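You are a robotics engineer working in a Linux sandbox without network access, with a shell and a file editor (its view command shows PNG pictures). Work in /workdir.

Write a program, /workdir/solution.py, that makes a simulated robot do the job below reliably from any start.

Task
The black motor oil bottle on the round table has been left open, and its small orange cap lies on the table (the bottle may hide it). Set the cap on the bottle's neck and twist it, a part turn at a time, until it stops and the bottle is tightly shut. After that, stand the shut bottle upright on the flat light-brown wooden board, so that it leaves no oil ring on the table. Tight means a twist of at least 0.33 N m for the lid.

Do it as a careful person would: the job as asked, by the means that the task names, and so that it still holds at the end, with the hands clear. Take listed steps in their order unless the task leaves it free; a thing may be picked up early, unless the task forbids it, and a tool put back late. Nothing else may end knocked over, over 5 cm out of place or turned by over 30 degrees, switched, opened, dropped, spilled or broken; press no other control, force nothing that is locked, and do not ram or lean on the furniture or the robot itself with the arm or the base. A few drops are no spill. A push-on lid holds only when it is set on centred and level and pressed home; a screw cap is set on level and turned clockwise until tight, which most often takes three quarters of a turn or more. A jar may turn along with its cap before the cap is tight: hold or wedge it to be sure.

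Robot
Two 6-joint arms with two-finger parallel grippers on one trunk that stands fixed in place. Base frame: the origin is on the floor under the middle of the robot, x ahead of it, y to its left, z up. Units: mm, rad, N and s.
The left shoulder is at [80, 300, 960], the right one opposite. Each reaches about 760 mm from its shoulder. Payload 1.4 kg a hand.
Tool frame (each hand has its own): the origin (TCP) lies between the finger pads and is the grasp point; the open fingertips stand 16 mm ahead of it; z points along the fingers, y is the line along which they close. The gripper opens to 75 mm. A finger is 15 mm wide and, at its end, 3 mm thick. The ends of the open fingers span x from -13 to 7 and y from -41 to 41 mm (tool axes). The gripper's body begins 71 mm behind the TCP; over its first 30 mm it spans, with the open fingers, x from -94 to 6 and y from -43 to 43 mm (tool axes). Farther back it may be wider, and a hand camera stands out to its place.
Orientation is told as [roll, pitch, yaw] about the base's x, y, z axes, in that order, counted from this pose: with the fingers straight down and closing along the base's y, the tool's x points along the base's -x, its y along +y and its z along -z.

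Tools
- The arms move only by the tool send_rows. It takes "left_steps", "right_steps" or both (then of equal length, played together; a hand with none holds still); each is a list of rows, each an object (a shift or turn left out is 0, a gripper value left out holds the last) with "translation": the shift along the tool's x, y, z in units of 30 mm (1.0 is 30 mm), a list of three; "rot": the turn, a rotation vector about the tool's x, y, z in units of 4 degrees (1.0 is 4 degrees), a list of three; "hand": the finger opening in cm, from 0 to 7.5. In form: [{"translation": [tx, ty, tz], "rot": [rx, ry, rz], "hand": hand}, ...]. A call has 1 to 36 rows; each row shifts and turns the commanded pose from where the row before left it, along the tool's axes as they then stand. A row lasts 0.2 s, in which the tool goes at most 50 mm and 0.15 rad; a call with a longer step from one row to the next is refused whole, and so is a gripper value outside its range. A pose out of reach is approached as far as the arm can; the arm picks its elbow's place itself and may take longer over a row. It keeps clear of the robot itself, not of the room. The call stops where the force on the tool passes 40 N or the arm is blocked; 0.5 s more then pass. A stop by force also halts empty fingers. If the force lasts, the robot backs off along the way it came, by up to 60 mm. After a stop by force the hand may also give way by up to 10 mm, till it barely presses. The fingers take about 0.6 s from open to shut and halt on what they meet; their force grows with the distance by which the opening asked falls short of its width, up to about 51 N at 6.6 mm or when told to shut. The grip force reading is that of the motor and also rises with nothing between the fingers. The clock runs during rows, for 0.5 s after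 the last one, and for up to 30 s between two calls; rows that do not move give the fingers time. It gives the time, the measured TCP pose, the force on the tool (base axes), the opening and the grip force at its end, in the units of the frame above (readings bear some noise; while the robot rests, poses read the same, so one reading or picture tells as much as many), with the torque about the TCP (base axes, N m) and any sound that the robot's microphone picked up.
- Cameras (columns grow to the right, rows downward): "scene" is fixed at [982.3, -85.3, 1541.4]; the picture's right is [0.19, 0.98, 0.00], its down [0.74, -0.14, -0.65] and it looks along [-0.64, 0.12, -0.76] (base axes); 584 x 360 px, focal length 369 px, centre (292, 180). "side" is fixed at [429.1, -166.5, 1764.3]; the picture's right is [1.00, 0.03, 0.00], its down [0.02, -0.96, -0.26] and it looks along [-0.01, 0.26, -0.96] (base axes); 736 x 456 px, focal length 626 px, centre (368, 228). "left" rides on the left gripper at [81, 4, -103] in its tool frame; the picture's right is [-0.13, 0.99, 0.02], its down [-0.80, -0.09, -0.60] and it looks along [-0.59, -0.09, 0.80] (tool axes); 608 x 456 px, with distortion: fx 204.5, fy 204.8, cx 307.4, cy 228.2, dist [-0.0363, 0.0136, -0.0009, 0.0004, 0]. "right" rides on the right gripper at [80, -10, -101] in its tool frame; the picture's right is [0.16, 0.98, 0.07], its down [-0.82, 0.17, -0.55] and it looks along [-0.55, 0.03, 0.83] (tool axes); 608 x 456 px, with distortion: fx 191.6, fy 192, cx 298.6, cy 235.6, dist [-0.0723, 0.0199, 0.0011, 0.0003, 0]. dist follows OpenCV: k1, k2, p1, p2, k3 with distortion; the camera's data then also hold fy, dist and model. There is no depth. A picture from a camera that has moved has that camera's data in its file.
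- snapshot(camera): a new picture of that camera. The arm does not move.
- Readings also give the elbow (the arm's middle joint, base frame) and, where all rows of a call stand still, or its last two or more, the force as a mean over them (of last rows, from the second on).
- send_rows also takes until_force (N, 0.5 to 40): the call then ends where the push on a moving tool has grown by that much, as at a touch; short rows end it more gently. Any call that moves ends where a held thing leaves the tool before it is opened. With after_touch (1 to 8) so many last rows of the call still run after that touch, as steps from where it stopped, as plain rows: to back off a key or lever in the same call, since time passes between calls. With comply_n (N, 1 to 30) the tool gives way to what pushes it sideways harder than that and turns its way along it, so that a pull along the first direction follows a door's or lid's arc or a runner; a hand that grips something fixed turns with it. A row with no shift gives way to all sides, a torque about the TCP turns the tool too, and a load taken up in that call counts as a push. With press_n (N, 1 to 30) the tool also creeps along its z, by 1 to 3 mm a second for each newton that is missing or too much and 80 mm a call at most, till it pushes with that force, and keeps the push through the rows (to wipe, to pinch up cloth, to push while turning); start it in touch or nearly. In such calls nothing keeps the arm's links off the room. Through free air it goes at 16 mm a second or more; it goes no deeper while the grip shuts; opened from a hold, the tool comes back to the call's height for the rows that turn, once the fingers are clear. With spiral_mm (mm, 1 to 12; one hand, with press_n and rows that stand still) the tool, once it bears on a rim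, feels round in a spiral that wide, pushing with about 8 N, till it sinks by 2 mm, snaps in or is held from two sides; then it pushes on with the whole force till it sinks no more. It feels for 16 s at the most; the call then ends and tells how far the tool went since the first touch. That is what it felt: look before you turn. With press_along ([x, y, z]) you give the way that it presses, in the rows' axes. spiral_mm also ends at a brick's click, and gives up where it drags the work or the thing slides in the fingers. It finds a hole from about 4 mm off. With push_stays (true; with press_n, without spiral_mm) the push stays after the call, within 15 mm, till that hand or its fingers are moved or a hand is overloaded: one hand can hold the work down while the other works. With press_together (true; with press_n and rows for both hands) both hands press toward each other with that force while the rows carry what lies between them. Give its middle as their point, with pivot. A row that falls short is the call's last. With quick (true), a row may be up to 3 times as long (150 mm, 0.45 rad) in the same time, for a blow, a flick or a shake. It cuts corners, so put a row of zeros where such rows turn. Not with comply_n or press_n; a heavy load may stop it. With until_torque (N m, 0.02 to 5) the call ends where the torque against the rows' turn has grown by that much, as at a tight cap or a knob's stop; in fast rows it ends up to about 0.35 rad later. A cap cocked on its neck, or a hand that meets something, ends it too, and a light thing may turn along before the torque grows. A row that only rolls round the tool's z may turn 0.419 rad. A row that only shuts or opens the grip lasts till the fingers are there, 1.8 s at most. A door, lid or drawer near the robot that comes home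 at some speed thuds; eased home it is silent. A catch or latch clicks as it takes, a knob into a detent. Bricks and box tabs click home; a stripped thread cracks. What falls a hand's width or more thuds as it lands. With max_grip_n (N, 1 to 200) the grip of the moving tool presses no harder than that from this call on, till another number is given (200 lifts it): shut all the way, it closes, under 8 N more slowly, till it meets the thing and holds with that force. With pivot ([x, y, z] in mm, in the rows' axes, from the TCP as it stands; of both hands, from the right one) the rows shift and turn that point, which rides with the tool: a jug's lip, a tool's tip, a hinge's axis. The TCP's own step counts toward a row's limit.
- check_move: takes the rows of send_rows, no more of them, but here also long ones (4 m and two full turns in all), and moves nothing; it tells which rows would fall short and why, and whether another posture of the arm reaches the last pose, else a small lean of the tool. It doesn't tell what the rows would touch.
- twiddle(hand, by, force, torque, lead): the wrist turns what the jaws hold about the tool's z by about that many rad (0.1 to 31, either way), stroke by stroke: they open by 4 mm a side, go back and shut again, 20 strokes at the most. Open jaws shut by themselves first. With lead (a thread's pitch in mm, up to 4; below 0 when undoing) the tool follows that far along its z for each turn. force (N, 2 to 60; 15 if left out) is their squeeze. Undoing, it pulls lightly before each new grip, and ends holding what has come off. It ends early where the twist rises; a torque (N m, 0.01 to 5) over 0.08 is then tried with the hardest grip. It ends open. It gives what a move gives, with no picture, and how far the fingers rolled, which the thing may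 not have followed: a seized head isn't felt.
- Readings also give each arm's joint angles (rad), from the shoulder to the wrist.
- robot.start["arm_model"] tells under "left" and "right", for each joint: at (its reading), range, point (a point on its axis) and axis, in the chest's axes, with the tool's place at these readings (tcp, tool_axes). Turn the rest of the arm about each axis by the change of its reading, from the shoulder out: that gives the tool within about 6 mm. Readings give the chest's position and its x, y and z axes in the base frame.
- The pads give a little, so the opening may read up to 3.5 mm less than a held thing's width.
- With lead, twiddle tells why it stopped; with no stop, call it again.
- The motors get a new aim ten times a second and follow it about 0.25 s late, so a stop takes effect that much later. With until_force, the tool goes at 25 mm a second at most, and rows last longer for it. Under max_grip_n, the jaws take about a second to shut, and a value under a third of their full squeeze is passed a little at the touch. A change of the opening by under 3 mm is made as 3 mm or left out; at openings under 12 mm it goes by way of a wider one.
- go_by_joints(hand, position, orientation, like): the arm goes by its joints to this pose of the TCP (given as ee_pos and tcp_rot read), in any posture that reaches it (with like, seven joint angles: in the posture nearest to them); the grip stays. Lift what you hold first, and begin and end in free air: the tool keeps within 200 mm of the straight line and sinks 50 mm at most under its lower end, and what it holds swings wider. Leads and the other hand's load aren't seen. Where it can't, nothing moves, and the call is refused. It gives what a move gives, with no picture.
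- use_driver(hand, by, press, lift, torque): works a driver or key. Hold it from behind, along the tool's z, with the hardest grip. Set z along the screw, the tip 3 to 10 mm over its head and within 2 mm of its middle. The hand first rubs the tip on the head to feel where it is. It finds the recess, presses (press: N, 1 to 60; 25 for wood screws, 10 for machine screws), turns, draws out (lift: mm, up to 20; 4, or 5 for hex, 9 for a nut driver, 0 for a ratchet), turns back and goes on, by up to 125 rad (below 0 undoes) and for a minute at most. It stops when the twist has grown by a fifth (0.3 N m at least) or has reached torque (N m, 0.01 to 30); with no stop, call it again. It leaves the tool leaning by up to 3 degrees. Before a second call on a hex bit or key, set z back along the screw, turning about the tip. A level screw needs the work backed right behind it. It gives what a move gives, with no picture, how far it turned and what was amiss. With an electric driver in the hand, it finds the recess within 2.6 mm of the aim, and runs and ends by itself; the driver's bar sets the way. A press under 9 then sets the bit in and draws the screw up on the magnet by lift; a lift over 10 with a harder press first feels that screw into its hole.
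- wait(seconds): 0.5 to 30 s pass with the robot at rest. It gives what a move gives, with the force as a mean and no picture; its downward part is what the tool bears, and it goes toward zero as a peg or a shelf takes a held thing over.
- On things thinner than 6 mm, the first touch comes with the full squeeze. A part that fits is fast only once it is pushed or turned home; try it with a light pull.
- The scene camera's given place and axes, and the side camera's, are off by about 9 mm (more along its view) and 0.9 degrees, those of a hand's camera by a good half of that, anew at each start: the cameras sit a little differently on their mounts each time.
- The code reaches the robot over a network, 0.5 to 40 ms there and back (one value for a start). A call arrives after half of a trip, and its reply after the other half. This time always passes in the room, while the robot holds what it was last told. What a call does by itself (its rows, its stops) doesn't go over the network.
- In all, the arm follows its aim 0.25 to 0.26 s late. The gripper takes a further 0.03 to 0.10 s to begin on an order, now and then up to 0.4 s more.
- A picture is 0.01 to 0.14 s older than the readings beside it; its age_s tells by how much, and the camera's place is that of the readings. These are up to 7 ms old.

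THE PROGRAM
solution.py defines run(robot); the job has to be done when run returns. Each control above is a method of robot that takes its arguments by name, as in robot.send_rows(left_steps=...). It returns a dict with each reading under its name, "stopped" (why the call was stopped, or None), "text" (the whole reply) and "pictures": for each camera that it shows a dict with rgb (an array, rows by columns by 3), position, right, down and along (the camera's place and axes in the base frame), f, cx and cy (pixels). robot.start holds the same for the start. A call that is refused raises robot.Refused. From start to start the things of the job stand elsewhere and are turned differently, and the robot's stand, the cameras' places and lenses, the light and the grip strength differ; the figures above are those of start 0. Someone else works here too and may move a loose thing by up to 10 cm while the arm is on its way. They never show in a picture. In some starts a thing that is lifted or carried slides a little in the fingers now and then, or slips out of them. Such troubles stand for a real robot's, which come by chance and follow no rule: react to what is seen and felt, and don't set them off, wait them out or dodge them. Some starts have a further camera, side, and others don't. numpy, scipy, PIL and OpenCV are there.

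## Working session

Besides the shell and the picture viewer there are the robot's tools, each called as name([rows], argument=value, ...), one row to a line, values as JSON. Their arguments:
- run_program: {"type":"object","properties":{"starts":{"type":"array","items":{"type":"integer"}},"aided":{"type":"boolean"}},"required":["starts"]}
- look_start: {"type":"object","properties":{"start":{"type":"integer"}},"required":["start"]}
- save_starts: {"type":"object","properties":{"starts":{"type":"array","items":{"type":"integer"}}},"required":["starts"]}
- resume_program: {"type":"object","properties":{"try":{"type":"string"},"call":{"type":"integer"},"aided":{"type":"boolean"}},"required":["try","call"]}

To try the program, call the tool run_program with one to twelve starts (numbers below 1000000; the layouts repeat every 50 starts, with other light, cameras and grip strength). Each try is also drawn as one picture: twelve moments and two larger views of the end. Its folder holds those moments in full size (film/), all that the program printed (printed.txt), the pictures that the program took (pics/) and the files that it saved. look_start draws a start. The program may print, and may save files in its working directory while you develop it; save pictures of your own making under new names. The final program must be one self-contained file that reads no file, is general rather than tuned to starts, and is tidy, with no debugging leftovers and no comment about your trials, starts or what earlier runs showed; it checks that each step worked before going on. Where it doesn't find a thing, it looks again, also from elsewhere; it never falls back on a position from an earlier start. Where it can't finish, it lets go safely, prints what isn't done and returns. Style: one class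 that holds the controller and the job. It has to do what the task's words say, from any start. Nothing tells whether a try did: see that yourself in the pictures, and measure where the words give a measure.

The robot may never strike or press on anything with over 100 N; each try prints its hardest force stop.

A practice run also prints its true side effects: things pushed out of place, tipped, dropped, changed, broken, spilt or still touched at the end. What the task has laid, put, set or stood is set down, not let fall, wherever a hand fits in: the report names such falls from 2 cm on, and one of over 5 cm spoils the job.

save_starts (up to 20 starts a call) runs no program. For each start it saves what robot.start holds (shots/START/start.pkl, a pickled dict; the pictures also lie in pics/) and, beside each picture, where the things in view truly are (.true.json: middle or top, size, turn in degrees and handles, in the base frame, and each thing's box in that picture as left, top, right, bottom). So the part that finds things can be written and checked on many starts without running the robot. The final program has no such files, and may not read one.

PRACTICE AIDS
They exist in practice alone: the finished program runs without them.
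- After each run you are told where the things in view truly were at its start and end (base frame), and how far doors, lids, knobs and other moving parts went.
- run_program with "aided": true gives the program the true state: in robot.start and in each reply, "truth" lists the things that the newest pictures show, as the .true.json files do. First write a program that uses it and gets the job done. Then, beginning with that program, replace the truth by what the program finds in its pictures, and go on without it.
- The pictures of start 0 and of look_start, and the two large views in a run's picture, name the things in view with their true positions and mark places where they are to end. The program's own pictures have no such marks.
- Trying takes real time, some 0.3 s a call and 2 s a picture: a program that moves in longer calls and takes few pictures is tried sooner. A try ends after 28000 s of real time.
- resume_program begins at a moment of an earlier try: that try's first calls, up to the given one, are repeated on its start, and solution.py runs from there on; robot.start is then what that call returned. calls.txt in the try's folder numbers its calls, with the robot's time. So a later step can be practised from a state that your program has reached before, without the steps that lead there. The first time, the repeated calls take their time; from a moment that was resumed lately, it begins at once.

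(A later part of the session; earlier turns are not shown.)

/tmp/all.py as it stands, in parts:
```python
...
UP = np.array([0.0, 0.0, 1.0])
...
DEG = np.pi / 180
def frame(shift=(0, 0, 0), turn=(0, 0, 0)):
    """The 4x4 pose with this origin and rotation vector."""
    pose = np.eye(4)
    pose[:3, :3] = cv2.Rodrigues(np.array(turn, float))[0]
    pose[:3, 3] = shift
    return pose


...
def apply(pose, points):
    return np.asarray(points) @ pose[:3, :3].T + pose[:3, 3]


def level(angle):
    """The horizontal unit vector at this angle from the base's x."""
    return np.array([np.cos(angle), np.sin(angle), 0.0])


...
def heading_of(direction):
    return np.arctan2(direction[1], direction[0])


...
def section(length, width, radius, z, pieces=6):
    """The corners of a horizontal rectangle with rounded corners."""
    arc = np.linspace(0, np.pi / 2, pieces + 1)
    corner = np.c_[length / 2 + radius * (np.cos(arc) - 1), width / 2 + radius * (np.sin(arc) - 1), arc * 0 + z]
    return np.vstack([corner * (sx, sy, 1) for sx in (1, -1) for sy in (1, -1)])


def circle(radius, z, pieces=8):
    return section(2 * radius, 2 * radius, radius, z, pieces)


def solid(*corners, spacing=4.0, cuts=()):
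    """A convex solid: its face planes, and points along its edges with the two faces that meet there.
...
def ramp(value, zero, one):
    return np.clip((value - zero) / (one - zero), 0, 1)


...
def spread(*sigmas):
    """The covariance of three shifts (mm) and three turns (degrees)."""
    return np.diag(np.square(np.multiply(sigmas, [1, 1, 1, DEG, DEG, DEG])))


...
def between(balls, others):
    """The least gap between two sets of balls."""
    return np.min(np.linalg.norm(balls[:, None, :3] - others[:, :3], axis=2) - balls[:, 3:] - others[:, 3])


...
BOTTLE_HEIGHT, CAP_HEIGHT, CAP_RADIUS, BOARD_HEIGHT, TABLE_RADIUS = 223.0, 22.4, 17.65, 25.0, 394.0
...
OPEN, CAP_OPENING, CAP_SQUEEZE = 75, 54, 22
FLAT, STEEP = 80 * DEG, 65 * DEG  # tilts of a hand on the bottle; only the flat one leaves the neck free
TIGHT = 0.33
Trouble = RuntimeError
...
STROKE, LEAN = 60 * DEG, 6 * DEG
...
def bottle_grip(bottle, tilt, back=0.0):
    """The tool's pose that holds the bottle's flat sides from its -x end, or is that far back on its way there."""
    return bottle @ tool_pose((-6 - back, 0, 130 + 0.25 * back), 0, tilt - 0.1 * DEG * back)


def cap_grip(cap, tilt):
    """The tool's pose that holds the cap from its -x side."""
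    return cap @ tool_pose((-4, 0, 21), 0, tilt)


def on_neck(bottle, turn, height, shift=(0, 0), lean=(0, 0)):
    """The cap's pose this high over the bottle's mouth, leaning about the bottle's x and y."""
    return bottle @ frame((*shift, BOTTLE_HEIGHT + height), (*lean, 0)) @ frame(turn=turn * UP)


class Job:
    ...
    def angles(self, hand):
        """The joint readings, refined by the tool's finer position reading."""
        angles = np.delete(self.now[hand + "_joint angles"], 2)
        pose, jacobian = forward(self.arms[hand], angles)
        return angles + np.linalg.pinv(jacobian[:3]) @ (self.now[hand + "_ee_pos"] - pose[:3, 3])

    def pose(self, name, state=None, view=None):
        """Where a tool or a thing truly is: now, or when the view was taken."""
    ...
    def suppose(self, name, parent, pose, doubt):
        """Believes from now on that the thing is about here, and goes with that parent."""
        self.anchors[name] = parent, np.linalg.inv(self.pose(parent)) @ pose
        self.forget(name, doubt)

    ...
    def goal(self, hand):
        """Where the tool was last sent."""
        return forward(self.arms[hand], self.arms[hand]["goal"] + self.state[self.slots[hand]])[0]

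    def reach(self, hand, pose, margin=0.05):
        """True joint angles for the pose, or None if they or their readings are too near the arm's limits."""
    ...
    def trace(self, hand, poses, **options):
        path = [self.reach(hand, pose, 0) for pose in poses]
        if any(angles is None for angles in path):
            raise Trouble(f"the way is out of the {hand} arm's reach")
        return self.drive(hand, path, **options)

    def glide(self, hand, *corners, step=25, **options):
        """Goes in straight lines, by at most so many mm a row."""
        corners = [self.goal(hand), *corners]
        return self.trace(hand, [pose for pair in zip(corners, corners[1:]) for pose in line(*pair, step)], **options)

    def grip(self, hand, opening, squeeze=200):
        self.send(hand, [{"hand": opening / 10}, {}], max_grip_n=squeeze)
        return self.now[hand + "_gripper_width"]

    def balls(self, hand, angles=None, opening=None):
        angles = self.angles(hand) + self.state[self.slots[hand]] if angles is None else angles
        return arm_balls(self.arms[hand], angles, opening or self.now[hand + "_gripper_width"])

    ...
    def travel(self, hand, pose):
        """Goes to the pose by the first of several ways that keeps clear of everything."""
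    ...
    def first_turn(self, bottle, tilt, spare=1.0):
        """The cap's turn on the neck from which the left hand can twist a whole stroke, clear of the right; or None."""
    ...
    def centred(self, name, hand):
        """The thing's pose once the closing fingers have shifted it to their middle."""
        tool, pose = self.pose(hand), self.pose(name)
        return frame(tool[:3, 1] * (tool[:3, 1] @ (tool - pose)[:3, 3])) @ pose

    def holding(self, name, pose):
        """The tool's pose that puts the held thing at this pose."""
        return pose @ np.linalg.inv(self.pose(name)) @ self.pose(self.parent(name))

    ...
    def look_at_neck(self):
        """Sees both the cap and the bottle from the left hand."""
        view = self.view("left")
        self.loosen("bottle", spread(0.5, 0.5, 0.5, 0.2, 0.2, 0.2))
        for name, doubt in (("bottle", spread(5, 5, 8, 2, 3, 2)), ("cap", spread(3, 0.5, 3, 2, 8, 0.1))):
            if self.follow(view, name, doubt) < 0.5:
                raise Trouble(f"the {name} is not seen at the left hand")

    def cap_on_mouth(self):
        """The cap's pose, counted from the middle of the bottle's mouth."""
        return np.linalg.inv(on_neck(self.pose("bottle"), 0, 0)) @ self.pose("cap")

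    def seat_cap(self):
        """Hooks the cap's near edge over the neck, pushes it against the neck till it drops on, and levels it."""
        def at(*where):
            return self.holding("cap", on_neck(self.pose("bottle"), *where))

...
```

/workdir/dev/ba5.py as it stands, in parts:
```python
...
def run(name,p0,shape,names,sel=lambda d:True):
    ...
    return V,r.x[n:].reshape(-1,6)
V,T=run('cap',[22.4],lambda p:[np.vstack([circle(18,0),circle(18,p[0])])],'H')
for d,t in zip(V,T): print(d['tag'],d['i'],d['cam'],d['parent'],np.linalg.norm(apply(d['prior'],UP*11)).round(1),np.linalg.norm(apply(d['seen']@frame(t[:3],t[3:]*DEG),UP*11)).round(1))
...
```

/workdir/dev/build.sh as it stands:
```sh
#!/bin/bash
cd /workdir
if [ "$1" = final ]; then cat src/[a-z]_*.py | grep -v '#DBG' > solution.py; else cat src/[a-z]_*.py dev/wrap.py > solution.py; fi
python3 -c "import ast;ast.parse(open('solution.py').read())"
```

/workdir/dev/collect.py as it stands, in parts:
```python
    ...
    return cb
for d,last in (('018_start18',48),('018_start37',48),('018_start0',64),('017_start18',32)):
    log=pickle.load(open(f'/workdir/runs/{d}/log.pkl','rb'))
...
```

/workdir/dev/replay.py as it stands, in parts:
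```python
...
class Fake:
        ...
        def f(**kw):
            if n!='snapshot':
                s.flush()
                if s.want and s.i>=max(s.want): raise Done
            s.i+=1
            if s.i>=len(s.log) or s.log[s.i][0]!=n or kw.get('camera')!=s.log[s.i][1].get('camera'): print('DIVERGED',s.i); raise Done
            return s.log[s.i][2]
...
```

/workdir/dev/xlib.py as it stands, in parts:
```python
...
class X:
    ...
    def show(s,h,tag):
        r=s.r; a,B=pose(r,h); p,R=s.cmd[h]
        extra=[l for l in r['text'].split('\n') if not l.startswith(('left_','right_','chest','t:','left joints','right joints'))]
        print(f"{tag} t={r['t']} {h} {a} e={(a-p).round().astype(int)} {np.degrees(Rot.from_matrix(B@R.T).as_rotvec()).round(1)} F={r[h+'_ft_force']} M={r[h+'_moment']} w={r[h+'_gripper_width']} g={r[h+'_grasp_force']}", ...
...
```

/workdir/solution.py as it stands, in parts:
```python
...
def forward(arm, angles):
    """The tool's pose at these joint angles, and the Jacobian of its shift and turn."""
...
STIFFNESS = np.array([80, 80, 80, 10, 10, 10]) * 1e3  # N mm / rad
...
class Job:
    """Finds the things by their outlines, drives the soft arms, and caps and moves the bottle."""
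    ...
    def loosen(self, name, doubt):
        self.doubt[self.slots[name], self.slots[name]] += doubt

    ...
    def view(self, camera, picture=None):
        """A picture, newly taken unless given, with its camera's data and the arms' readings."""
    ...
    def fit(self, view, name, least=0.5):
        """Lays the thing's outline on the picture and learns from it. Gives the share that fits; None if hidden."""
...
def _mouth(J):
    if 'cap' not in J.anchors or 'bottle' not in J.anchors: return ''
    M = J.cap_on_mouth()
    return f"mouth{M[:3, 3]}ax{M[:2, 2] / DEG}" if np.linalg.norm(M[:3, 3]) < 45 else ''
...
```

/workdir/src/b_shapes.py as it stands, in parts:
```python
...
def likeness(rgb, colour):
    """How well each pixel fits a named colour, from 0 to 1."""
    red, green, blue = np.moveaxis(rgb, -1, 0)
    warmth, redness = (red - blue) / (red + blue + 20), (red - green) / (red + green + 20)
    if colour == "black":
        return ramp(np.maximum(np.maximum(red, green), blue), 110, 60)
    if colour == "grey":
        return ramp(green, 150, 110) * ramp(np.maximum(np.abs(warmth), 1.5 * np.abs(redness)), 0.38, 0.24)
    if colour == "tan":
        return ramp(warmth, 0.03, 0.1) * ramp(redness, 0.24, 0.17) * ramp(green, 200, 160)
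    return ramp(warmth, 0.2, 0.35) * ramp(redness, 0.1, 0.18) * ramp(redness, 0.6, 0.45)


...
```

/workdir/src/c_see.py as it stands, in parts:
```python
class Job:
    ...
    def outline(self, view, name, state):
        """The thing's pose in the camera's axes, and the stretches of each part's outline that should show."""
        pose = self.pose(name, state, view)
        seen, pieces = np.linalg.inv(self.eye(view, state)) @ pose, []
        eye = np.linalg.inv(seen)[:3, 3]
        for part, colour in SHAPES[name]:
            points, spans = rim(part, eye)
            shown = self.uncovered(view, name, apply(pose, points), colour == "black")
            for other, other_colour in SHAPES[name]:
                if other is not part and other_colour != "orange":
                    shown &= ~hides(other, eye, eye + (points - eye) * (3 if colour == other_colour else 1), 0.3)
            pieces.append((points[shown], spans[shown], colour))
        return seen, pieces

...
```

```bash
cd /workdir; cat > dev/ed.py <<'E'
def sub(f,*pairs):
    p='/workdir/'+(f if '/' in f else 'src/'+[n for n in __import__('os').listdir('/workdir/src') if n.startswith(f+'_')][0]); s=open(p).read()
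    for old,new in zip(pairs[::2],pairs[1::2]):
        if isinstance(old,tuple):
            assert s.count(old[0])==1,(old[0],s.count(old[0])); a=s.index(old[0]); b=s.index(old[1],a+1) if old[1] else len(s); s=s[:a]+new+s[b:]
        else:
            assert s.count(old)==1,(old,s.count(old)); s=s.replace(old,new)
    open(p,'w').write(s)
E
cd dev; python3 - <<'E'
from ed import sub
sub('b','223.0, 22.4, 17.65, 25.0','223.0, 21.3, 18.05, 25.0',
'section(102.4 * scale, 58.9 * scale, 15.1 * scale, z, 4)','section(101.9 * scale, 59.1 * scale, 14.5 * scale, z, 4)',
'(0, 4.6, 146, 195)','(0, 4.6, 145.5, 195)',
'solid(circle(18.3, 199.1), circle(18.3, 199.5), spacing=2)','solid(circle(17.9, 199.5), circle(17.9, 200.7), spacing=2)',
'circle(CAP_RADIUS, CAP_HEIGHT), spacing=2','circle(CAP_RADIUS - 0.3, CAP_HEIGHT), spacing=2',
'STROKE, LEAN = 60 * DEG, 6 * DEG','FIRST_TURN, SEAT_TURN, LAST_TURN = -55 * DEG, -80 * DEG, -100 * DEG\nLEAN = 6 * DEG',
'FRICTION = np.array([3, 9, 7, 6, 6, 4]) * 1e-3  # rad by which each moving joint trails its aim','FRICTION = np.array([5, 9, 7, 6, 6, 4]) * 1e-3  # rad by which each moving joint trails its aim\nBACKLASH = np.array([2, 0, 0, 0, 0, 0]) * 1e-3  # rad by which it trails its reading')
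sub('c','''        return angles + np.linalg.pinv(jacobian[:3]) @ (self.now[hand + "_ee_pos"] - pose[:3, 3])''','''        angles += np.linalg.pinv(jacobian[:3]) @ (self.now[hand + "_ee_pos"] - pose[:3, 3])
        return angles - BACKLASH * self.arms[hand]["sense"]''')
sub('d','''                arm.update(aim=self.angles(hand), goal=self.angles(hand), sense=np.zeros(6), load=0.0)''','''                arm.update(sense=np.zeros(6), load=0.0)
                arm["aim"] = arm["goal"] = self.angles(hand)''')
sub('e',('    def first_turn','    def choose_spot'),'''    def can_twist(self, bottle, tilt, spare):
        """Whether the left hand can make whole strokes on the cap, clear of the right hand that holds the bottle."""
        holder = self.balls("right", self.reach("right", bottle_grip(bottle, FLAT)), 62)
        path = [self.reach("left", cap_grip(on_neck(bottle, turn, height), tilt), 0.05 * spare)
                for turn in (FIRST_TURN, LAST_TURN) for height in (-25, 30)]
        return all(angles is not None for angles in path) and between(self.balls("left", path[0], CAP_OPENING), holder) > 5 * spare

''',
'self.first_turn(spot, cap_tilt, spare) is not None','self.can_twist(spot, cap_tilt, spare)',
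('        turn = self.first_turn(','    def stand_on_board'),'''        for turn in (FIRST_TURN, LAST_TURN):
            self.travel("left", at(turn, 25))
            self.look_at_neck()
        lean, shares = (0, -LEAN), np.linspace(0, 1, 36)
        for aside in (0, 0, 3, -3):
            self.glide("left", at(SEAT_TURN, 10, (-5, aside), lean), step=6)
            self.look_at_neck()
            self.glide("left", at(SEAT_TURN, -6, (-5, aside), lean), step=3)
            self.trace("left", [at(SEAT_TURN, -6 - 3 * share, (14 * share - 5, aside + 7 * np.sin(5 * np.pi * share)), lean)
                                for share in shares])
            middle = self.cap_on_mouth()[:2, 3]
            self.glide("left", at(SEAT_TURN, -13, middle), step=3)
            if self.cap_on_mouth()[2, 3] < -4:
                self.trace("left", [at(SEAT_TURN, -13 - 11 * share, middle, 3 * DEG * np.sin(np.pi * share) * level(4 * np.pi * share)[:2])
                                    for share in shares[1::2]])
                self.look_at_neck()
                if self.cap_on_mouth()[2, 3] < -12:
                    return
            self.glide("left", at(SEAT_TURN, 20), step=8)
        raise Trouble("the cap does not go on the neck")

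    def stroke(self):
        """Turns the held cap clockwise as far as the hand can, and tells whether the cap's stop ended that."""
        cap = self.cap_on_mouth()
        poses = [self.holding("cap", on_neck(self.pose("bottle"), turn, cap[2, 3] - 5, cap[:2, 3]))
                 for turn in np.linspace(heading_of(cap[:3, 0]), LAST_TURN, 14)]
        stopped = not self.trace("left", poses, until_torque=TIGHT + 0.17)
        self.glide("left", self.pose("left"))
        self.suppose("cap", "bottle", on_neck(self.pose("bottle"), FIRST_TURN, cap[2, 3]), spread(0.3, 0.3, 2, 0.5, 0.5, 0.1))
        self.grip("left", CAP_OPENING)
        return stopped

    def twist_cap(self):
        """Turns the cap clockwise, stroke by stroke, until it twice stands up to more than the torque asked."""
        tilt, stops = self.tilt("cap"), 0
        for _ in range(20):
            stops = stops + 1 if self.stroke() else 0
            self.glide("left", cap_grip(on_neck(self.pose("bottle"), LAST_TURN, -18), tilt))
            self.look_at_neck()
            if stops == 2:
                break
            self.glide("left", cap_grip(self.pose("cap"), tilt))
            if abs(self.grip("left", 0, CAP_SQUEEZE + 8) - 2 * CAP_RADIUS + 1) > 3:
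                raise Trouble("the cap is not between the fingers")
            self.suppose("cap", "left", self.centred("cap", "left"), spread(1.5, 0.4, 1.5, 1, 2, 0.1))
        else:
            raise Trouble("the cap does not come tight")
        self.glide("left", frame(50 * UP) @ self.goal("left") @ frame((0, 0, -20)), step=12)
        self.tight = True

''','self.twist_cap(self.seat_cap())','self.seat_cap()\n        self.twist_cap()')
E
./build.sh
cat > /workdir/dev/show.sh <<'E'
#!/bin/bash
# show.sh RUN_start FROM TO [n]
sed -n "/$2/,/${3:-^END}/p" /workdir/runs/$1/out.txt | sed 's/drive l \[[^]]*\]/L/; s/drive r/R/; s/follow //; s/\[ */[/g; s/  */ /g' | head -${4:-200}
E
chmod +x /workdir/dev/show.sh
```

```text
(no output)
```

run_program(starts=[18,37,0], aided=true)

```text
start 18: the program ran to its end; ended at 340 s after 179 calls; force stops 0; side effects: table oil is still touched; table oil/cap is still touched; picture: runs/019_start18/film.png
truly, at the start (base frame, mm): motor oil bottle middle [462.0, 120.0, 844.0], turned -163.0 degrees; teak step middle [575.0, -7.0, 745.0], turned 52.0 degrees; rag bundle middle [624.0, 401.0, 816.0]; lid middle [576.0, 166.0, 743.0], turned -60.0 degrees; trash bag roll middle [660.0, 309.0, 811.0], turned -78.0 degrees; rag box middle [645.0, 357.0, 798.0], turned -78.0 degrees; red caulk gun rod middle [706.0, 132.0, 762.0], slid to -0.0 (shut 0.0, open 160.0)
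truly, at the end (base frame, mm): motor oil bottle middle [450.0, 66.0, 844.0], turned -152.0 degrees; teak step middle [575.0, -7.0, 745.0], turned 52.0 degrees; lid middle [449.0, 68.0, 948.0], turned -9.0 degrees; red caulk gun rod middle [706.0, 128.0, 762.0], slid to 0.1 (shut 0.0, open 160.0); trash bag roll middle [660.0, 309.0, 811.0], turned -78.0 degrees; chuck key middle [748.0, -11.0, 740.0], turned 162.0 degrees; red caulk gun trigger middle [762.0, 25.0, 762.0], turned to -0.0 degrees (shut 0.0, open 24.0); rag box middle [645.0, 357.0, 798.0], turned -78.0 degrees; red caulk gun middle [844.0, 16.0, 762.0], turned -25.0 degrees; rag bundle middle [624.0, 401.0, 816.0]; service leaflet middle [794.0, -110.0, 733.0], its own corners [[708.0, -23.0, 733.0], [683.0, -161.0, 733.0], [879.0, -197.0, 733.0], [905.0, -59.0, 732.0]], 100% lying open
truly, parts that move: red caulk gun rod slides from 0 (shut) to 160 (open) mm: -0 at the start, -0 to 0.1 on the way, 0.1 at the end; red caulk gun trigger turns from 0 (shut) to 24 (open) degrees: -0 at the start, -0 to -0 on the way, -0 at the end

start 37: the program ran to its end; ended at 151 s after 56 calls; force stops 0; side effects: table oil is still touched; table oil/cap is still touched; picture: runs/019_start37/film.png
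truly, at the start (base frame, mm): motor oil bottle middle [443.0, 10.0, 839.0], turned 21.0 degrees; teak step middle [533.0, -95.0, 740.0], turned 44.0 degrees; rag bundle middle [636.0, 304.0, 811.0]; rag box middle [649.0, 257.0, 789.0], turned -86.0 degrees; trash bag roll middle [657.0, 210.0, 802.0], turned -86.0 degrees; lid middle [546.0, 78.0, 739.0], turned -42.0 degrees; service leaflet middle [736.0, -225.0, 728.0], its own corners [[662.0, -128.0, 728.0], [619.0, -261.0, 728.0], [809.0, -323.0, 728.0], [852.0, -190.0, 728.0]], 100% lying open; chuck key middle [703.0, -121.0, 736.0], turned 154.0 degrees; red caulk gun trigger middle [722.0, -85.0, 758.0], turned to -0.0 degrees (shut 0.0, open 24.0); red caulk gun rod middle [681.0, 26.0, 758.0], slid to -0.0 (shut 0.0, open 160.0)
truly, at the end (base frame, mm): motor oil bottle middle [440.0, -18.0, 839.0], turned 31.0 degrees; teak step middle [533.0, -95.0, 740.0], turned 44.0 degrees; lid middle [441.0, -21.0, 984.0], turned -67.0 degrees; red caulk gun rod middle [679.0, 22.0, 758.0], slid to 0.1 (shut 0.0, open 160.0); chuck key middle [703.0, -121.0, 736.0], turned 154.0 degrees; red caulk gun trigger middle [722.0, -87.0, 758.0], turned to -0.0 degrees (shut 0.0, open 24.0); trash bag roll middle [657.0, 210.0, 802.0], turned -86.0 degrees; red caulk gun middle [802.0, -106.0, 758.0], turned -33.0 degrees; rag box middle [649.0, 257.0, 789.0], turned -86.0 degrees; service leaflet middle [736.0, -225.0, 728.0], its own corners [[662.0, -128.0, 728.0], [619.0, -261.0, 728.0], [809.0, -323.0, 728.0], [852.0, -190.0, 728.0]], 100% lying open; rag bundle middle [636.0, 304.0, 811.0]; silicone tube middle [885.0, -108.0, 757.0], turned 57.0 degrees
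truly, parts that move: red caulk gun trigger turns from 0 (shut) to 24 (open) degrees: -0 at the start, -0 to -0 on the way, -0 at the end; red caulk gun rod slides from 0 (shut) to 160 (open) mm: -0 at the start, -0 to 0.1 on the way, 0.1 at the end

start 0: the program ran to its end; ended at 54 s after 23 calls; force stops 0; side effects: none; picture: runs/019_start0/film.png
truly, at the start (base frame, mm): motor oil bottle middle [493.0, -6.0, 840.0], turned -46.0 degrees; teak step middle [593.0, -83.0, 741.0], turned 47.0 degrees; rag bundle middle [673.0, 320.0, 812.0]; rag box middle [691.0, 274.0, 795.0], turned -83.0 degrees; lid middle [588.0, 87.0, 740.0], turned -95.0 degrees; trash bag roll middle [702.0, 224.0, 809.0], turned -83.0 degrees; chuck key middle [765.0, -101.0, 737.0], turned 157.0 degrees; service leaflet middle [802.0, -203.0, 729.0], its own corners [[724.0, -110.0, 729.0], [688.0, -245.0, 729.0], [881.0, -297.0, 729.0], [917.0, -162.0, 729.0]], 100% lying open; red caulk gun rod middle [735.0, 45.0, 759.0], slid to -0.0 (shut 0.0, open 160.0)
truly, at the end (base frame, mm): motor oil bottle middle [477.0, -10.0, 840.0], turned 30.0 degrees; teak step middle [593.0, -83.0, 741.0], turned 47.0 degrees; lid middle [588.0, 87.0, 740.0], turned -95.0 degrees; red caulk gun rod middle [735.0, 45.0, 759.0], slid to -0.0 (shut 0.0, open 160.0); chuck key middle [765.0, -101.0, 737.0], turned 157.0 degrees; red caulk gun trigger middle [781.0, -64.0, 759.0], turned to -0.0 degrees (shut 0.0, open 24.0); trash bag roll middle [702.0, 224.0, 809.0], turned -83.0 degrees
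truly, parts that move: red caulk gun rod slides from 0 (shut) to 160 (open) mm: -0 at the start, -0 to -0 on the way, -0 at the end; red caulk gun trigger turns from 0 (shut) to 24 (open) degrees: -0 at the start, -0 to -0 on the way, -0 at the end
```

```bash
cd /workdir; for s in 18 37 0; do dev/show.sh 019_start$s seat_cap twist_cap 22 | grep -v 'le bottle' | sed 's/Mz=[^ ]* //'; tail -4 runs/019_start$s/out.txt; done
```

```text
#28 t=64 seat_cap
 29 L d[1.1 1.7 -1.8] mouth[1.7 1.2 23.2]ax[0.2 -0.1] cap@[448 69 988]y-71t1 e[13 3 3]
 30 le cap 0.84 cap@[448 69 988]y-71t0 e[11 3 2] mouth[-0.3 -1.6 20.8]ax[-0.8 -0.9]
 31 L d[-0.2 0.4 -0.7] mouth[-0. 0.5 24.3]ax[0.1 -0.2] cap@[448 71 992]y-117t1 e[11 3 2]
 32 le cap 0.82 cap@[448 71 992]y-117t1 e[11 4 2] mouth[-0.7 0.9 25.3]ax[0.6 -0.7]
 33 L d[-0.1 1.2 -1. ] mouth[-4.6 1.3 9. ]ax[-5.7 -0.4] cap@[443 69 975]y-97t5 e[12 3 3]
 34 le cap 0.87 cap@[443 69 975]y-97t5 e[11 3 3] mouth[-4. 1.4 8.7]ax[-6.8 -0. ]
 35 L d[-0. 0.8 4.4] mouth[-4.6 0.5 -1.5]ax[-6.3 0.5] cap@[443 68 965]y-97t5 e[11 2 3]
 36 L d[-4.9 -2.9 2.3] mouth[2.7 -0.2 -6.7]ax[-4.7 1. ] cap@[449 69 960]y-98t3 e[12 4 2]
 37 L d[-1.7 -1.2 1.4] mouth[0.5 -0.4 -11.6]ax[0.1 0.1] cap@[449 70 955]y-97t2 e[11 2 3]
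 38 L d[-1.2 -1.8 8. ] mouth[0.5 -1.5 -15.9]ax[0.3 1.2] cap@[450 69 951]y-98t0 e[11 2 2]
 39 le cap 0.82 cap@[450 69 951]y-98t0 e[11 3 2] mouth[-0.5 -1.2 -15.5]ax[0.6 1.8]
#39 t=98 twist_cap
    raise Trouble("the cap does not come tight")
RuntimeError: the cap does not come tight

END 339.9 bottle@[450  66 844]y-152t1 e[12  1  3]-3 cap@[449  68 948]y-9t1 e[11  3  3] board@[575  -7 745]y52t0 e[13  1  0]-1 cpu 18
#28 t=63 seat_cap
 29 L d[1.8 -0.4 -1.1] mouth[1.3 -1.2 23.9]ax[0. -0.] cap@[437 -23 983]y-42t1 e[5 2 4]
 30 le cap 0.65 cap@[436 -23 983]y-42t1 e[4 1 4] mouth[-5.6 -2.6 22.1]ax[-1.5 -1.3]
 31 L d[0.7 -0.2 1.4] mouth[0.4 -0.5 26.4]ax[-0.1 0. ] cap@[441 -18 988]y-87t1 e[3 2 4]
 32 le cap 0.62 cap@[441 -18 988]y-87t1 e[4 2 5] mouth[0.7 -0.8 27.3]ax[2.4 1.2]
 33 L d[-0.3 -0.2 -2.7] mouth[-5.4 0.2 7.3]ax[-6. -0.4] cap@[435 -21 967]y-67t7 e[3 1 6]
 34 le cap 0.65 cap@[435 -21 967]y-67t7 e[2 2 6] mouth[-5.3 1.3 7.5]ax[-7.2 -0.7]
 35 L d[0.6 -1.2 5.4] mouth[-5. -1.3 -0.5]ax[-6.5 0.2] cap@[436 -23 960]y-66t6 e[2 2 5]
 36 L d[-6.2 -6.4 9.3] mouth[-0.3 -3. 0.1]ax[-4.4 1.5] cap@[439 -24 961]y-68t4 e[5 4 5]
 37 L d[0.3 -1.7 13.6] mouth[-1. -5.3 0.5]ax[-0.3 1.5] cap@[443 -24 962]y-67t0 e[2 2 4]
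 38 L d[-0.4 -0.1 1.3] mouth[-0.5 -0.1 21.1]ax[0.1 0.5] cap@[440 -19 981]y-67t2 e[3 2 6]
 39 L d[0.9 1.2 -3.2] mouth[-3.6 0.8 6.8]ax[-5.9 -0.5] cap@[437 -20 967]y-66t6 e[2 1 5]
 40 le cap 0.66 cap@[437 -20 967]y-66t6 e[1 1 6] mouth[-3.2 0.8 7. ]ax[-5.7 0.2]
 41 L d[1.9 -0.4 5.8] mouth[-3.6 -1.5 -0.3]ax[-6. 0.6] cap@[437 -22 960]y-66t6 e[2 1 6]
 42 L d[-5.5 -5.2 9.2] mouth[1. -2. -0.]ax[-4.6 1.1] cap@[439 -23 961]y-67t4 e[5 4 5]
 43 L d[-0.2 -2.8 13.6] mouth[-0.7 -4.5 0.5]ax[-0.2 1.7] cap@[442 -24 962]y-67t1 e[3 2 4]
 44 L d[0.4 -0.2 0.4] mouth[0.1 -0.7 20.4]ax[0.3 0.2] cap@[441 -21 981]y-67t3 e[2 3 5]
 45 L d[1. -0.3 -1.9] mouth[-4.5 2.4 8. ]ax[-5.4 -0.4] cap@[435 -20 968]y-66t6 e[2 2 6]
    raise Trouble("the cap does not go on the neck")
RuntimeError: the cap does not go on the neck

END 151.0 bottle@[440 -18 839]y31t0 e[ 3 -2  5]-0 cap@[441 -21 984]y-67t4 e[2 3 6] board@[533 -95 740]y44t0 e[ 1 -4  1]-0 cpu 13
    raise Trouble(f"the {hand} arm finds no clear way")
RuntimeError: the left arm finds no clear way

END 53.9 bottle@[477 -10 840]y30t0 e[14 -2  6]-1 cap@[588  87 740]y-95t0 e[14 -3  3] board@[593 -83 741]y47t0 e[16 -5  3]-0 cpu 10
```

```bash
cd /workdir; dev/show.sh 019_start18 twist_cap '' 200 | grep -v 'grip\|le bottle' | cut -c1-150 | sed -n '1,8p;32,52p'; tail -n +9 runs/019_start0/out.txt | head -24; cd dev; python3 replay.py 019_start37 25:5:cap 30:5:cap 32:5:cap 30:5 32:5 40:3
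```

```text
#39 t=98 twist_cap
 40 L d[-1.2 -0.2 4.4] Mz=0.08,-0.04 mouth[-1.8 -0.8 -16. ]ax[0.2 0.7] cap@[450 68 951]y-117t0 e[10 3 2]
 41 L d[0. 0.4 0.4] Mz=0.07,-0.05 mouth[-1.6 -0.7 -15.5]ax[0.3 0.6] cap@[450 69 951]y-117t0 e[10 2 2]
 43 L d[-2.2 0.5 0.6] Mz=0.05,-0.02 mouth[0. -0. -15.5]ax[-0. -0.] cap@[450 69 951]y-117t0 e[11 3 2]
 44 le cap 0.97 cap@[450 69 951]y-117t0 e[10 3 2] mouth[-0. 0. -15.5]ax[-0. -0.]
 45 L d[0.3 0.9 -1.2] Mz=-0.05,0.03 mouth[-0. 0. -15.5]ax[-0. -0.] cap@[449 69 951]y-117t0 e[11 3 2]
 47 L d[-0.8 1. 3.9] Mz=0.13,-0.02 mouth[-1. 0.5 -16.6]ax[0.2 -0.2] cap@[449 69 950]y-162t0 e[10 3 2]
 48 L d[-0.3 0.5 0.4] Mz=0.0,-0.03 mouth[-1. 0.9 -16.2]ax[0.2 -0.2] cap@[449 69 950]y-162t0 e[9 4 2]
 82 L d[1.6 -3.4 3.7] Mz=1.01,-0.86 mouth[0.9 0. -19.2]ax[0.9 0.9] cap@[449 67 948]y-9t0 e[12 4 2]
 83 L d[-0.1 -0.3 0.7] Mz=0.01,-0.14 mouth[0.6 -0.3 -18.6]ax[1.1 0.9] cap@[449 67 948]y-9t0 e[11 3 2]
 85 L d[-0.3 -0.4 1.3] Mz=0.07,-0.07 mouth[0. -0. -18.]ax[-0. -0.] cap@[449 68 948]y-8t0 e[10 3 3]
 86 le cap 0.97 cap@[449 68 948]y-8t0 e[11 3 3] mouth[0. 0. -18.3]ax[0. -0.1]
 87 L d[0.3 0.6 -0.1] Mz=-0.03,-0.09 mouth[0. 0. -18.3]ax[0. -0.1] cap@[449 68 948]y-8t0 e[11 3 3]
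 89 L d[2.4 -8.8 4.9] Mz=0.65,-0.58 mouth[-2.3 -10.6 -18.7]ax[0.8 1.3] cap@[448 69 948]y-9t1 e[14 -7 3]
 90 L d[0.1 -1.1 0.2] Mz=0.2,-0.28 mouth[-2.9 -11.5 -18.5]ax[1. 1.2] cap@[449 68 948]y-8t1 e[13 -8 3]
 92 L d[0.7 -0.4 0.9] Mz=0.01,-0.07 mouth[0. 0. -18.3]ax[-0. -0.] cap@[449 68 948]y-8t1 e[11 4 3]
 93 le cap 0.97 cap@[449 68 948]y-8t1 e[11 4 3] mouth[-0.1 0. -18.3]ax[0. -0.2]
 94 L d[0.6 1.2 -0.6] Mz=-0.07,-0.09 mouth[-0.1 0. -18.3]ax[0. -0.2] cap@[449 68 948]y-8t1 e[11 4 3]
 96 L d[2.7 -8.1 4.6] Mz=1.14,-0.88 mouth[-1.8 -8.7 -18.9]ax[1. 1.3] cap@[449 68 948]y-9t1 e[14 -5 2]
 97 L d[0.5 -0.8 0.5] Mz=0.25,-0.31 mouth[-1.9 -9.2 -18.2]ax[1. 1.3] cap@[450 67 948]y-9t1 e[13 -5 3]
 99 L d[-0.9 0.1 0.5] Mz=0.02,-0.09 mouth[0. 0. -18.3]ax[-0. -0.] cap@[450 68 948]y-9t1 e[11 3 3]
 100 le cap 0.94 cap@[450 68 948]y-9t1 e[11 3 2] mouth[0. -0. -18.4]ax[0.1 -0.2]
 101 L d[0.3 1.3 -0.6] Mz=0.01,-0.1 mouth[0. -0. -18.4]ax[0.1 -0.2] cap@[450 68 948]y-8t1 e[11 3 2]
 !103 stopped in row 4 (left hand): the torque grew by the amount asked; the commanded pose is now the measured one
 103 L d[0.1 -0.1 0.1] Mz=-0.19,0.21 mouth[0.2 -0.7 -18.6]ax[0.2 0.3] cap@[450 68 948]y-8t1 e[11 3 2]
 104 L d[0.1 0. 0.1] Mz=-0.02,0.08 mouth[0.3 -0.7 -18.5]ax[0.1 0.4] cap@[450 68 948]y-8t1 e[12 3 2]
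 106 L d[-0.4 0.5 -0.8] Mz=0.07,0.06 mouth[0. 0. -18.4]ax[-0. 0.] cap@[450 67 948]y-8t1 e[11 4 2]
 107 le cap 0.98 cap@[450 67 948]y-8t1 e[11 4 2] mouth[-0.1 0. -18.3]ax[0. -0.1]
 108 L d[0.1 0.8 -2.8] Mz=-0.04,-0.04 mouth[-0.1 0. -18.3]ax[0. -0.1] cap@[450 67 948]y-8t1 e[11 4 2]
 8 find cap True [0.92, 0.81, 0.83] cap@[588  87 740]y-95t0 e[17 -1  0]
#8 t=11 take_bottle
 9 drive r [ 350 -290 1025] d[-0.1 -0.2  0.8] 
 10 drive l [442  63 881] d[-0.6  0.9 -1.8] 
 11 follow le bottle 0.85 bottle@[493  -6 840]y-46t0 e[14  0  3]-0 
 12 drive l [453  50 880] d[ 0.3  0.8 -2.5] 
 13 follow le bottle 0.86 bottle@[493  -6 840]y-46t0 e[14  0  3]-0 
 14 drive l [503  -2 861] d[0.5 0.5 0.3] 
 15 grip l 0 -> 61.9 g=51.3
 15 choose_spot 0 [490 -10 731] 30
#15 t=32 carry_bottle [490 -10 731]
 16 drive l [504  -2 904] d[ -2.    2.1 -11.6] bottle@[489  -4 868]y-46t2 e[16  1  5]-0 W=4.3
 17 drive l [504  -2 904] d[ 0.3  0.8 -3.1] bottle@[492  -5 877]y-46t1 e[16  0  5]-0 W=5.5
 18 drive l [485 -13 904] d[ 1.2 -1.4  5.2] bottle@[477 -11 884]y30t1 e[14 -1  6]-0 W=5.5
#18 t=44 lower_bottle [490 -10 731]
 19 drive l [485 -13 860] d[ 0.7 -2.4  5.8] bottle@[477 -11 841]y31t1 e[14 -2  6]-1 W=5.5
 20 drive l [485 -13 862] d[-0.3 -1.8  2.7] bottle@[477 -11 840]y30t0 e[13 -1  6]-0
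#20 t=49 release_bottle
 21 grip l 75 -> 74.9 g=0.1
 22 drive l [406 -60 887] d[0.4 0.3 1.8] 
 23 follow le bottle 0.90 bottle@[477 -10 840]y30t0 e[14 -2  6]-1 
#23 t=54 take_bottle
CRASH Traceback (most recent call last):
  File "solution.py", line 1078, in run
```

View /workdir/dev/m.png

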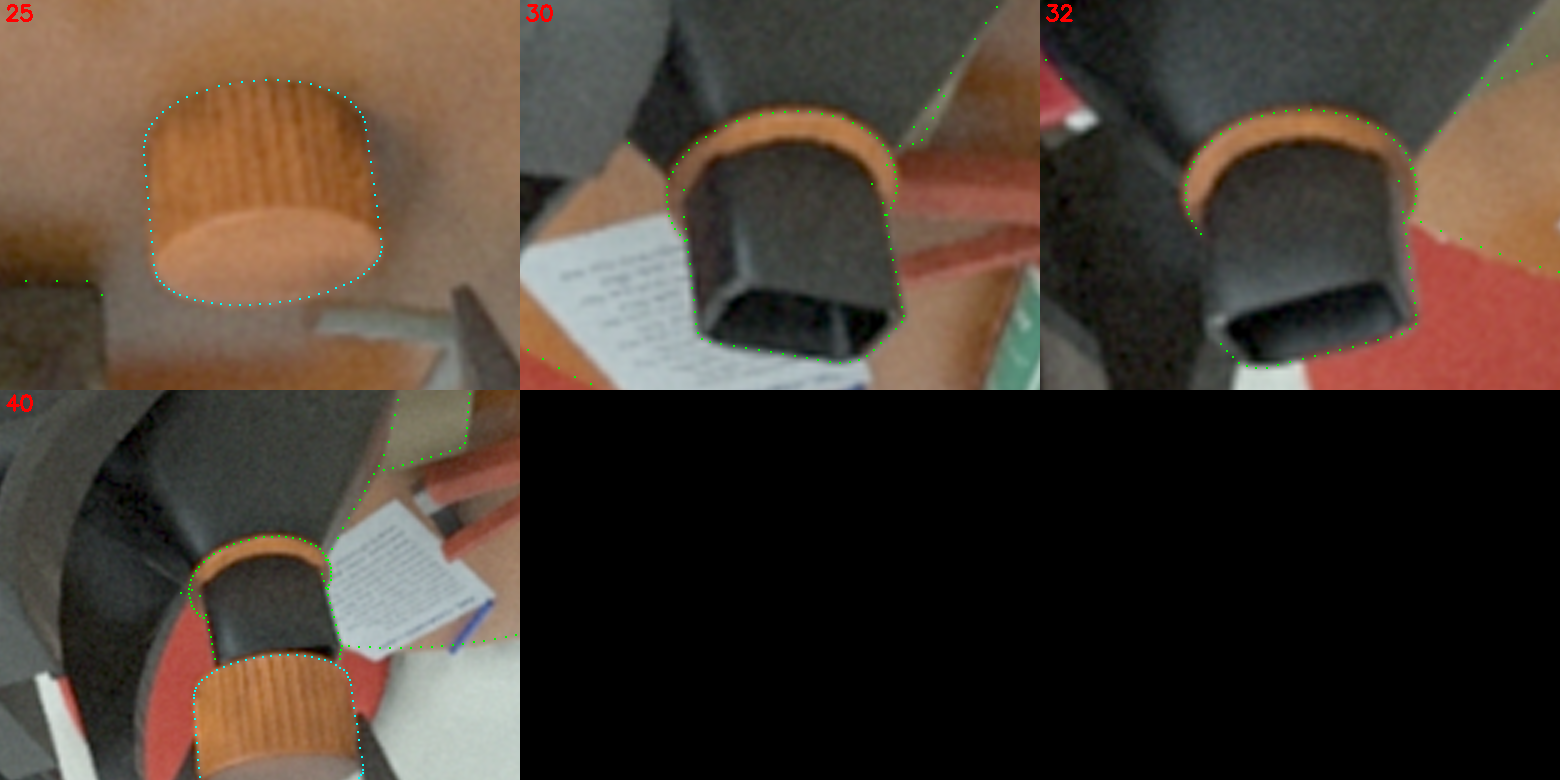

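```bash
cd /workdir/dev; python3 replay.py 019_start37 30:6:cap 32:6:cap 34:6:cap; cp m.png m1.png; python3 replay.py 019_start18 30:6:cap 32:6:cap 44:5:cap; python3 -c "
import cv2,numpy as np;cv2.imwrite('m.png',np.vstack([cv2.imread('m1.png'),cv2.imread('m.png')]))"
```

```text
(no output)
```

View /workdir/dev/m.png

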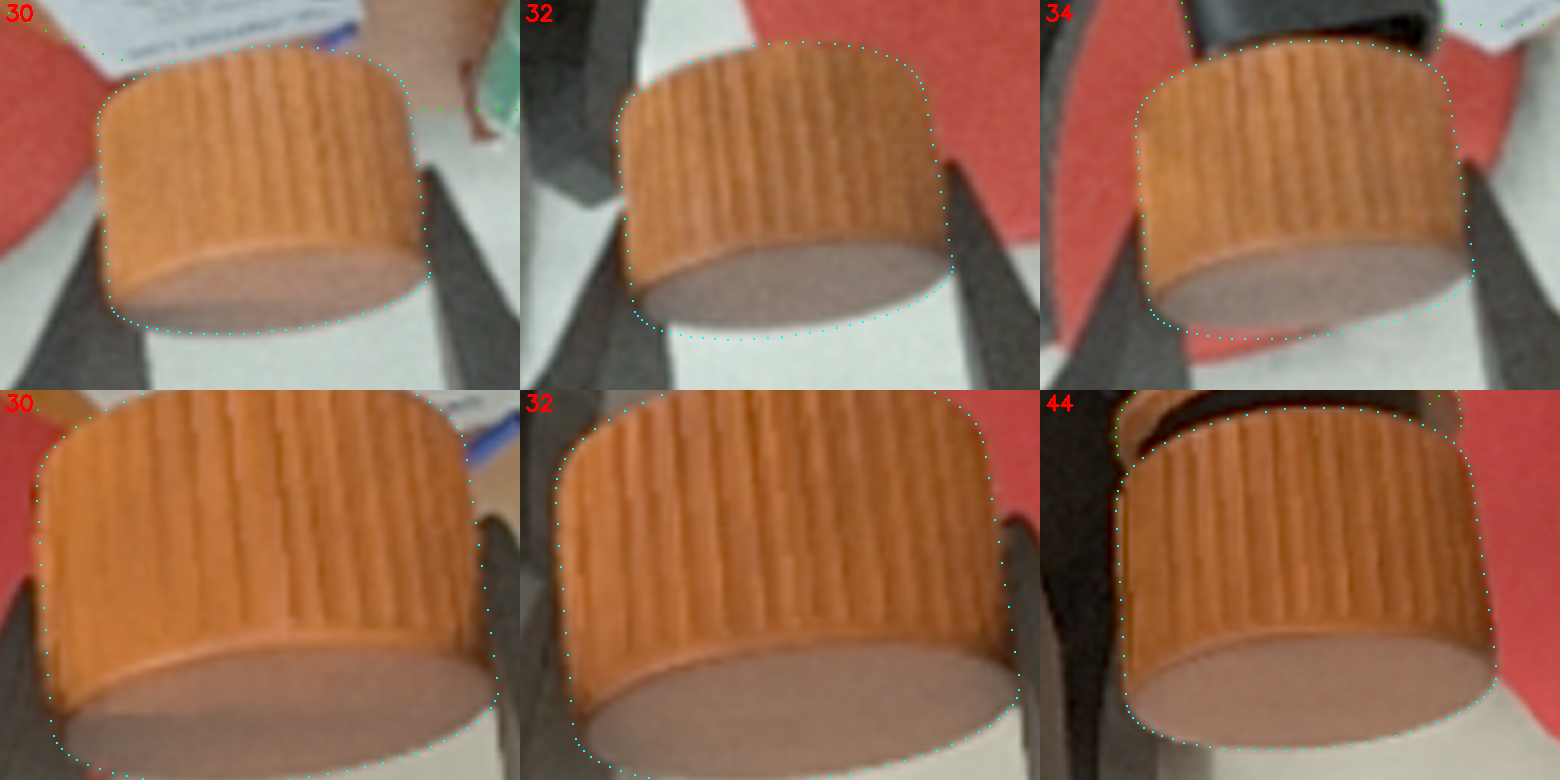

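```bash
cd /workdir/dev; python3 - <<'E'
from ed import sub
sub('b','''    "cap": [(solid(circle(CAP_RADIUS, 0), circle(CAP_RADIUS - 0.3, CAP_HEIGHT), spacing=2), "orange")],''','''    "cap": [(solid(circle(CAP_RADIUS, 0), circle(CAP_RADIUS, 20), spacing=2, cuts=[20]), "orange"),
            (solid(circle(17, CAP_HEIGHT - 0.1), circle(17, CAP_HEIGHT), spacing=2), "glossy")],''',
'''    if colour == "tan":''','''    if colour == "glossy":
        return ramp(warmth, -0.12, -0.02) * ramp(red, 30, 60)
    if colour == "tan":''')
sub('c','if other is not part and other_colour != "orange":','if other is not part and other_colour in ("black", "grey"):')
sub('dev/collect.py',"(('018_start18',48),('018_start37',48),('018_start0',64),('017_start18',32))","(('019_start18',72),('019_start37',52),('018_start0',48))")
E
python3 collect.py; python3 - <<'E'
s=open('/workdir/dev/ba5.py').read(); s=s[:s.index("V,T=run('cap'")]
s+='''
V,T=run('cap',[21.3,17,18.05],lambda p:[np.vstack([circle(18.05,0),circle(p[2],20)]),np.vstack([circle(p[1],p[0]),circle(p[1],p[0]-.1)])],'H disc Rtop')
W,U=run('bottle',[29.4,16.9,4.3,18,197.5,200.5,102.4,58.9,146,195],lambda p:[np.vstack([section(p[6]*s,p[7]*s,14.5*s,z,4) for s,z in zip((.926,1,1,.314),(0,4.6,p[8],p[9]))]),np.vstack([section(p[0],p[1],p[2],z,4) for z in(190,223)]),np.vstack([circle(p[3],p[4]),circle(p[3],p[5])])],'L W r ring z0 z1 BL BW sh top')
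B={(d['tag'],d['i']):(d,t) for d,t in zip(W,U)}
for d,t in zip(V,T):
    C=d['seen']@frame(t[:3],t[3:]*DEG); x=''
    if (d['tag'],d['i']) in B and d['parent']!='top':
        b,u=B[d['tag'],d['i']]; f=lambda b,c:(np.linalg.inv(b@frame(UP*223))@c)[:3,3]
        x=f"prior{f(b['prior'],d['prior'])} free{f(b['seen'],d['seen'])} ba{f(b['seen']@frame(u[:3],u[3:]*DEG),C)} {b['share']:.2f}"
    print(d['tag'],d['i'],d['parent'],round(d['lens'][0][0]),f"{d['share']:.2f}",*(np.linalg.norm(apply(P,UP*11)).round(1) for P in (d['prior'],d['seen'],C)),x)
'''
open('/workdir/dev/ba5.py','w').write(s)
E
python3 ba5.py
```

```text
41
cap 19 {'H': 21.89, 'disc': 17.34, 'Rtop': 18.21} mad 0.176
bottle 22 {'L': 28.36, 'W': 16.56, 'r': 3.45, 'ring': 17.4, 'z0': 199.8, 'z1': 201.53, 'BL': 98.18, 'BW': 59.33, 'sh': 147.5, 'top': 195.77} mad 0.218
019_start18 23 top 291 0.88 206.0 205.2 208.3 
019_start18 25 top 291 0.87 166.6 166.4 168.7 
019_start18 30 left 291 0.90 142.0 142.0 144.1 prior[-0.7 -0.8 21.3] free[-0.7 -1.4 21.2] ba[ 1.7 -5.  18.3] 0.78
019_start18 32 left 291 0.93 142.3 142.1 144.0 prior[-0.5  1.3 25.6] free[-0.6  1.  25.5] ba[-1.5 -3.1 22.2] 0.84
019_start18 34 left 291 0.91 141.4 142.0 144.1 prior[-3.9  2.4  9.3] free[-4.1  1.6  8.9] ba[-3.4 -2.9  6.1] 0.88
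019_start18 39 left 291 0.87 142.2 141.5 143.7 prior[ -0.4   0.5 -14.7] free[ -0.3   3.2 -13.1] ba[ -0.1  -2.8 -16.2] 0.75
019_start18 44 bottle 291 0.92 143.4 142.9 144.6 prior[  0.    0.1 -15.3] free[  0.2   1.1 -14.8] ba[ -0.8  -3.6 -17.3] 0.81
019_start18 51 bottle 291 0.92 142.0 141.7 143.2 prior[ -0.    0.1 -15.8] free[  0.2   0.8 -15.4] ba[ -1.   -3.3 -17.6] 0.87
019_start18 58 bottle 291 0.95 142.6 141.7 143.3 prior[ -0.    0.1 -16.4] free[  0.3   1.7 -15.5] ba[ -0.9  -2.6 -17.8] 0.80
019_start18 65 bottle 291 0.93 143.1 142.4 143.8 prior[ -0.    0.1 -16.9] free[  0.3   1.4 -16.1] ba[ -0.9  -2.9 -18.4] 0.75
019_start18 72 bottle 291 0.92 142.5 142.3 143.9 prior[ -0.    0.  -17.4] free[  0.2   0.9 -16.9] ba[ -1.   -3.4 -19. ] 0.83
019_start37 23 top 211 0.87 206.9 205.8 208.4 
019_start37 25 top 211 0.91 170.0 169.0 171.4 
019_start37 30 left 211 0.90 144.0 143.8 145.4 prior[-5.8 -2.3 22.7] free[-5.9 -2.5 22.6] ba[-3.6 -6.  20. ] 0.91
019_start37 32 left 211 0.93 144.9 144.2 145.8 prior[ 0.7 -0.8 26.9] free[ 1.  -0.7 26.9] ba[-0.1 -4.8 23.8] 0.88
019_start37 34 left 211 0.92 142.5 142.9 144.7 prior[-5.2  1.8  7.3] free[-5.2  1.   6.7] ba[-4.6 -4.3  3.1] 0.85
019_start37 40 left 211 0.91 142.6 142.8 144.6 prior[-3.1  1.   6.5] free[-3.   0.5  5.8] ba[-2.6 -4.6  2.4] 0.85
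019_start37 46 left 211 0.91 142.7 142.7 144.5 prior[-4.7  2.8  7.2] free[-4.6  2.3  6.5] ba[-4.  -2.8  3.2] 0.86
019_start37 52 left 211 0.91 142.7 142.8 144.6 prior[-2.9 -2.4  5.6] free[-3.2 -2.6  5.5] ba[-2.7 -7.9  1.7] 0.85
```

```bash
cd /workdir/dev; python3 - <<'E'
from ed import sub
sub('b','223.0, 21.3, 18.05, 25.0','223.0, 21.7, 18.1, 25.0','solid(circle(17, CAP_HEIGHT - 0.1), circle(17, CAP_HEIGHT), spacing=2)','solid(circle(17.2, CAP_HEIGHT - 0.1), circle(17.2, CAP_HEIGHT), spacing=2)')
E
./build.sh; cat >> ../solution.py <<'E'

def seat_cap(self):
    def at(*where): return self.holding("cap", on_neck(self.pose("bottle"), *where))
    print('seat_cap')
    for turn in (FIRST_TURN, LAST_TURN):
        self.travel("left", at(turn, 25)); self.look_at_neck()
    lean = (0, -LEAN)
    self.glide("left", at(SEAT_TURN, 10, (-5, 0), lean), step=6); self.look_at_neck()
    B = self.pose("bottle")[:3, :3]; Jm = B.T @ forward(self.arms['left'], self.angles('left'))[1][:3]; print('C', Jm / STIFFNESS @ Jm.T)
    self.glide("left", at(SEAT_TURN, -2, (-5, 0), lean), step=3, load=-1.2)
    for x, y in ((-4, 5), (-3, 10), (-2, 3), (-1, -4), (0, -10), (1, -3), (2, 4), (3, 10), (4, 3), (5, -4), (6, -10), (7, -3), (8, 4), (9, 10), (10, 3), (11, -4), (12, -10)):
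        self.glide("left", at(SEAT_TURN, -2, (x, y), lean), step=4)
        keep = self.belief; self.loosen('bottle', spread(2, 2, 2, .1, .1, .1)); self.fit(self.view('left'), 'bottle'); print('  cmd', x, y, 'seen', _mouth(self), self.now['left_ft_force']); self.belief = keep
    raise Trouble('end')
Job.seat_cap = seat_cap
E
```

```text
(no output)
```

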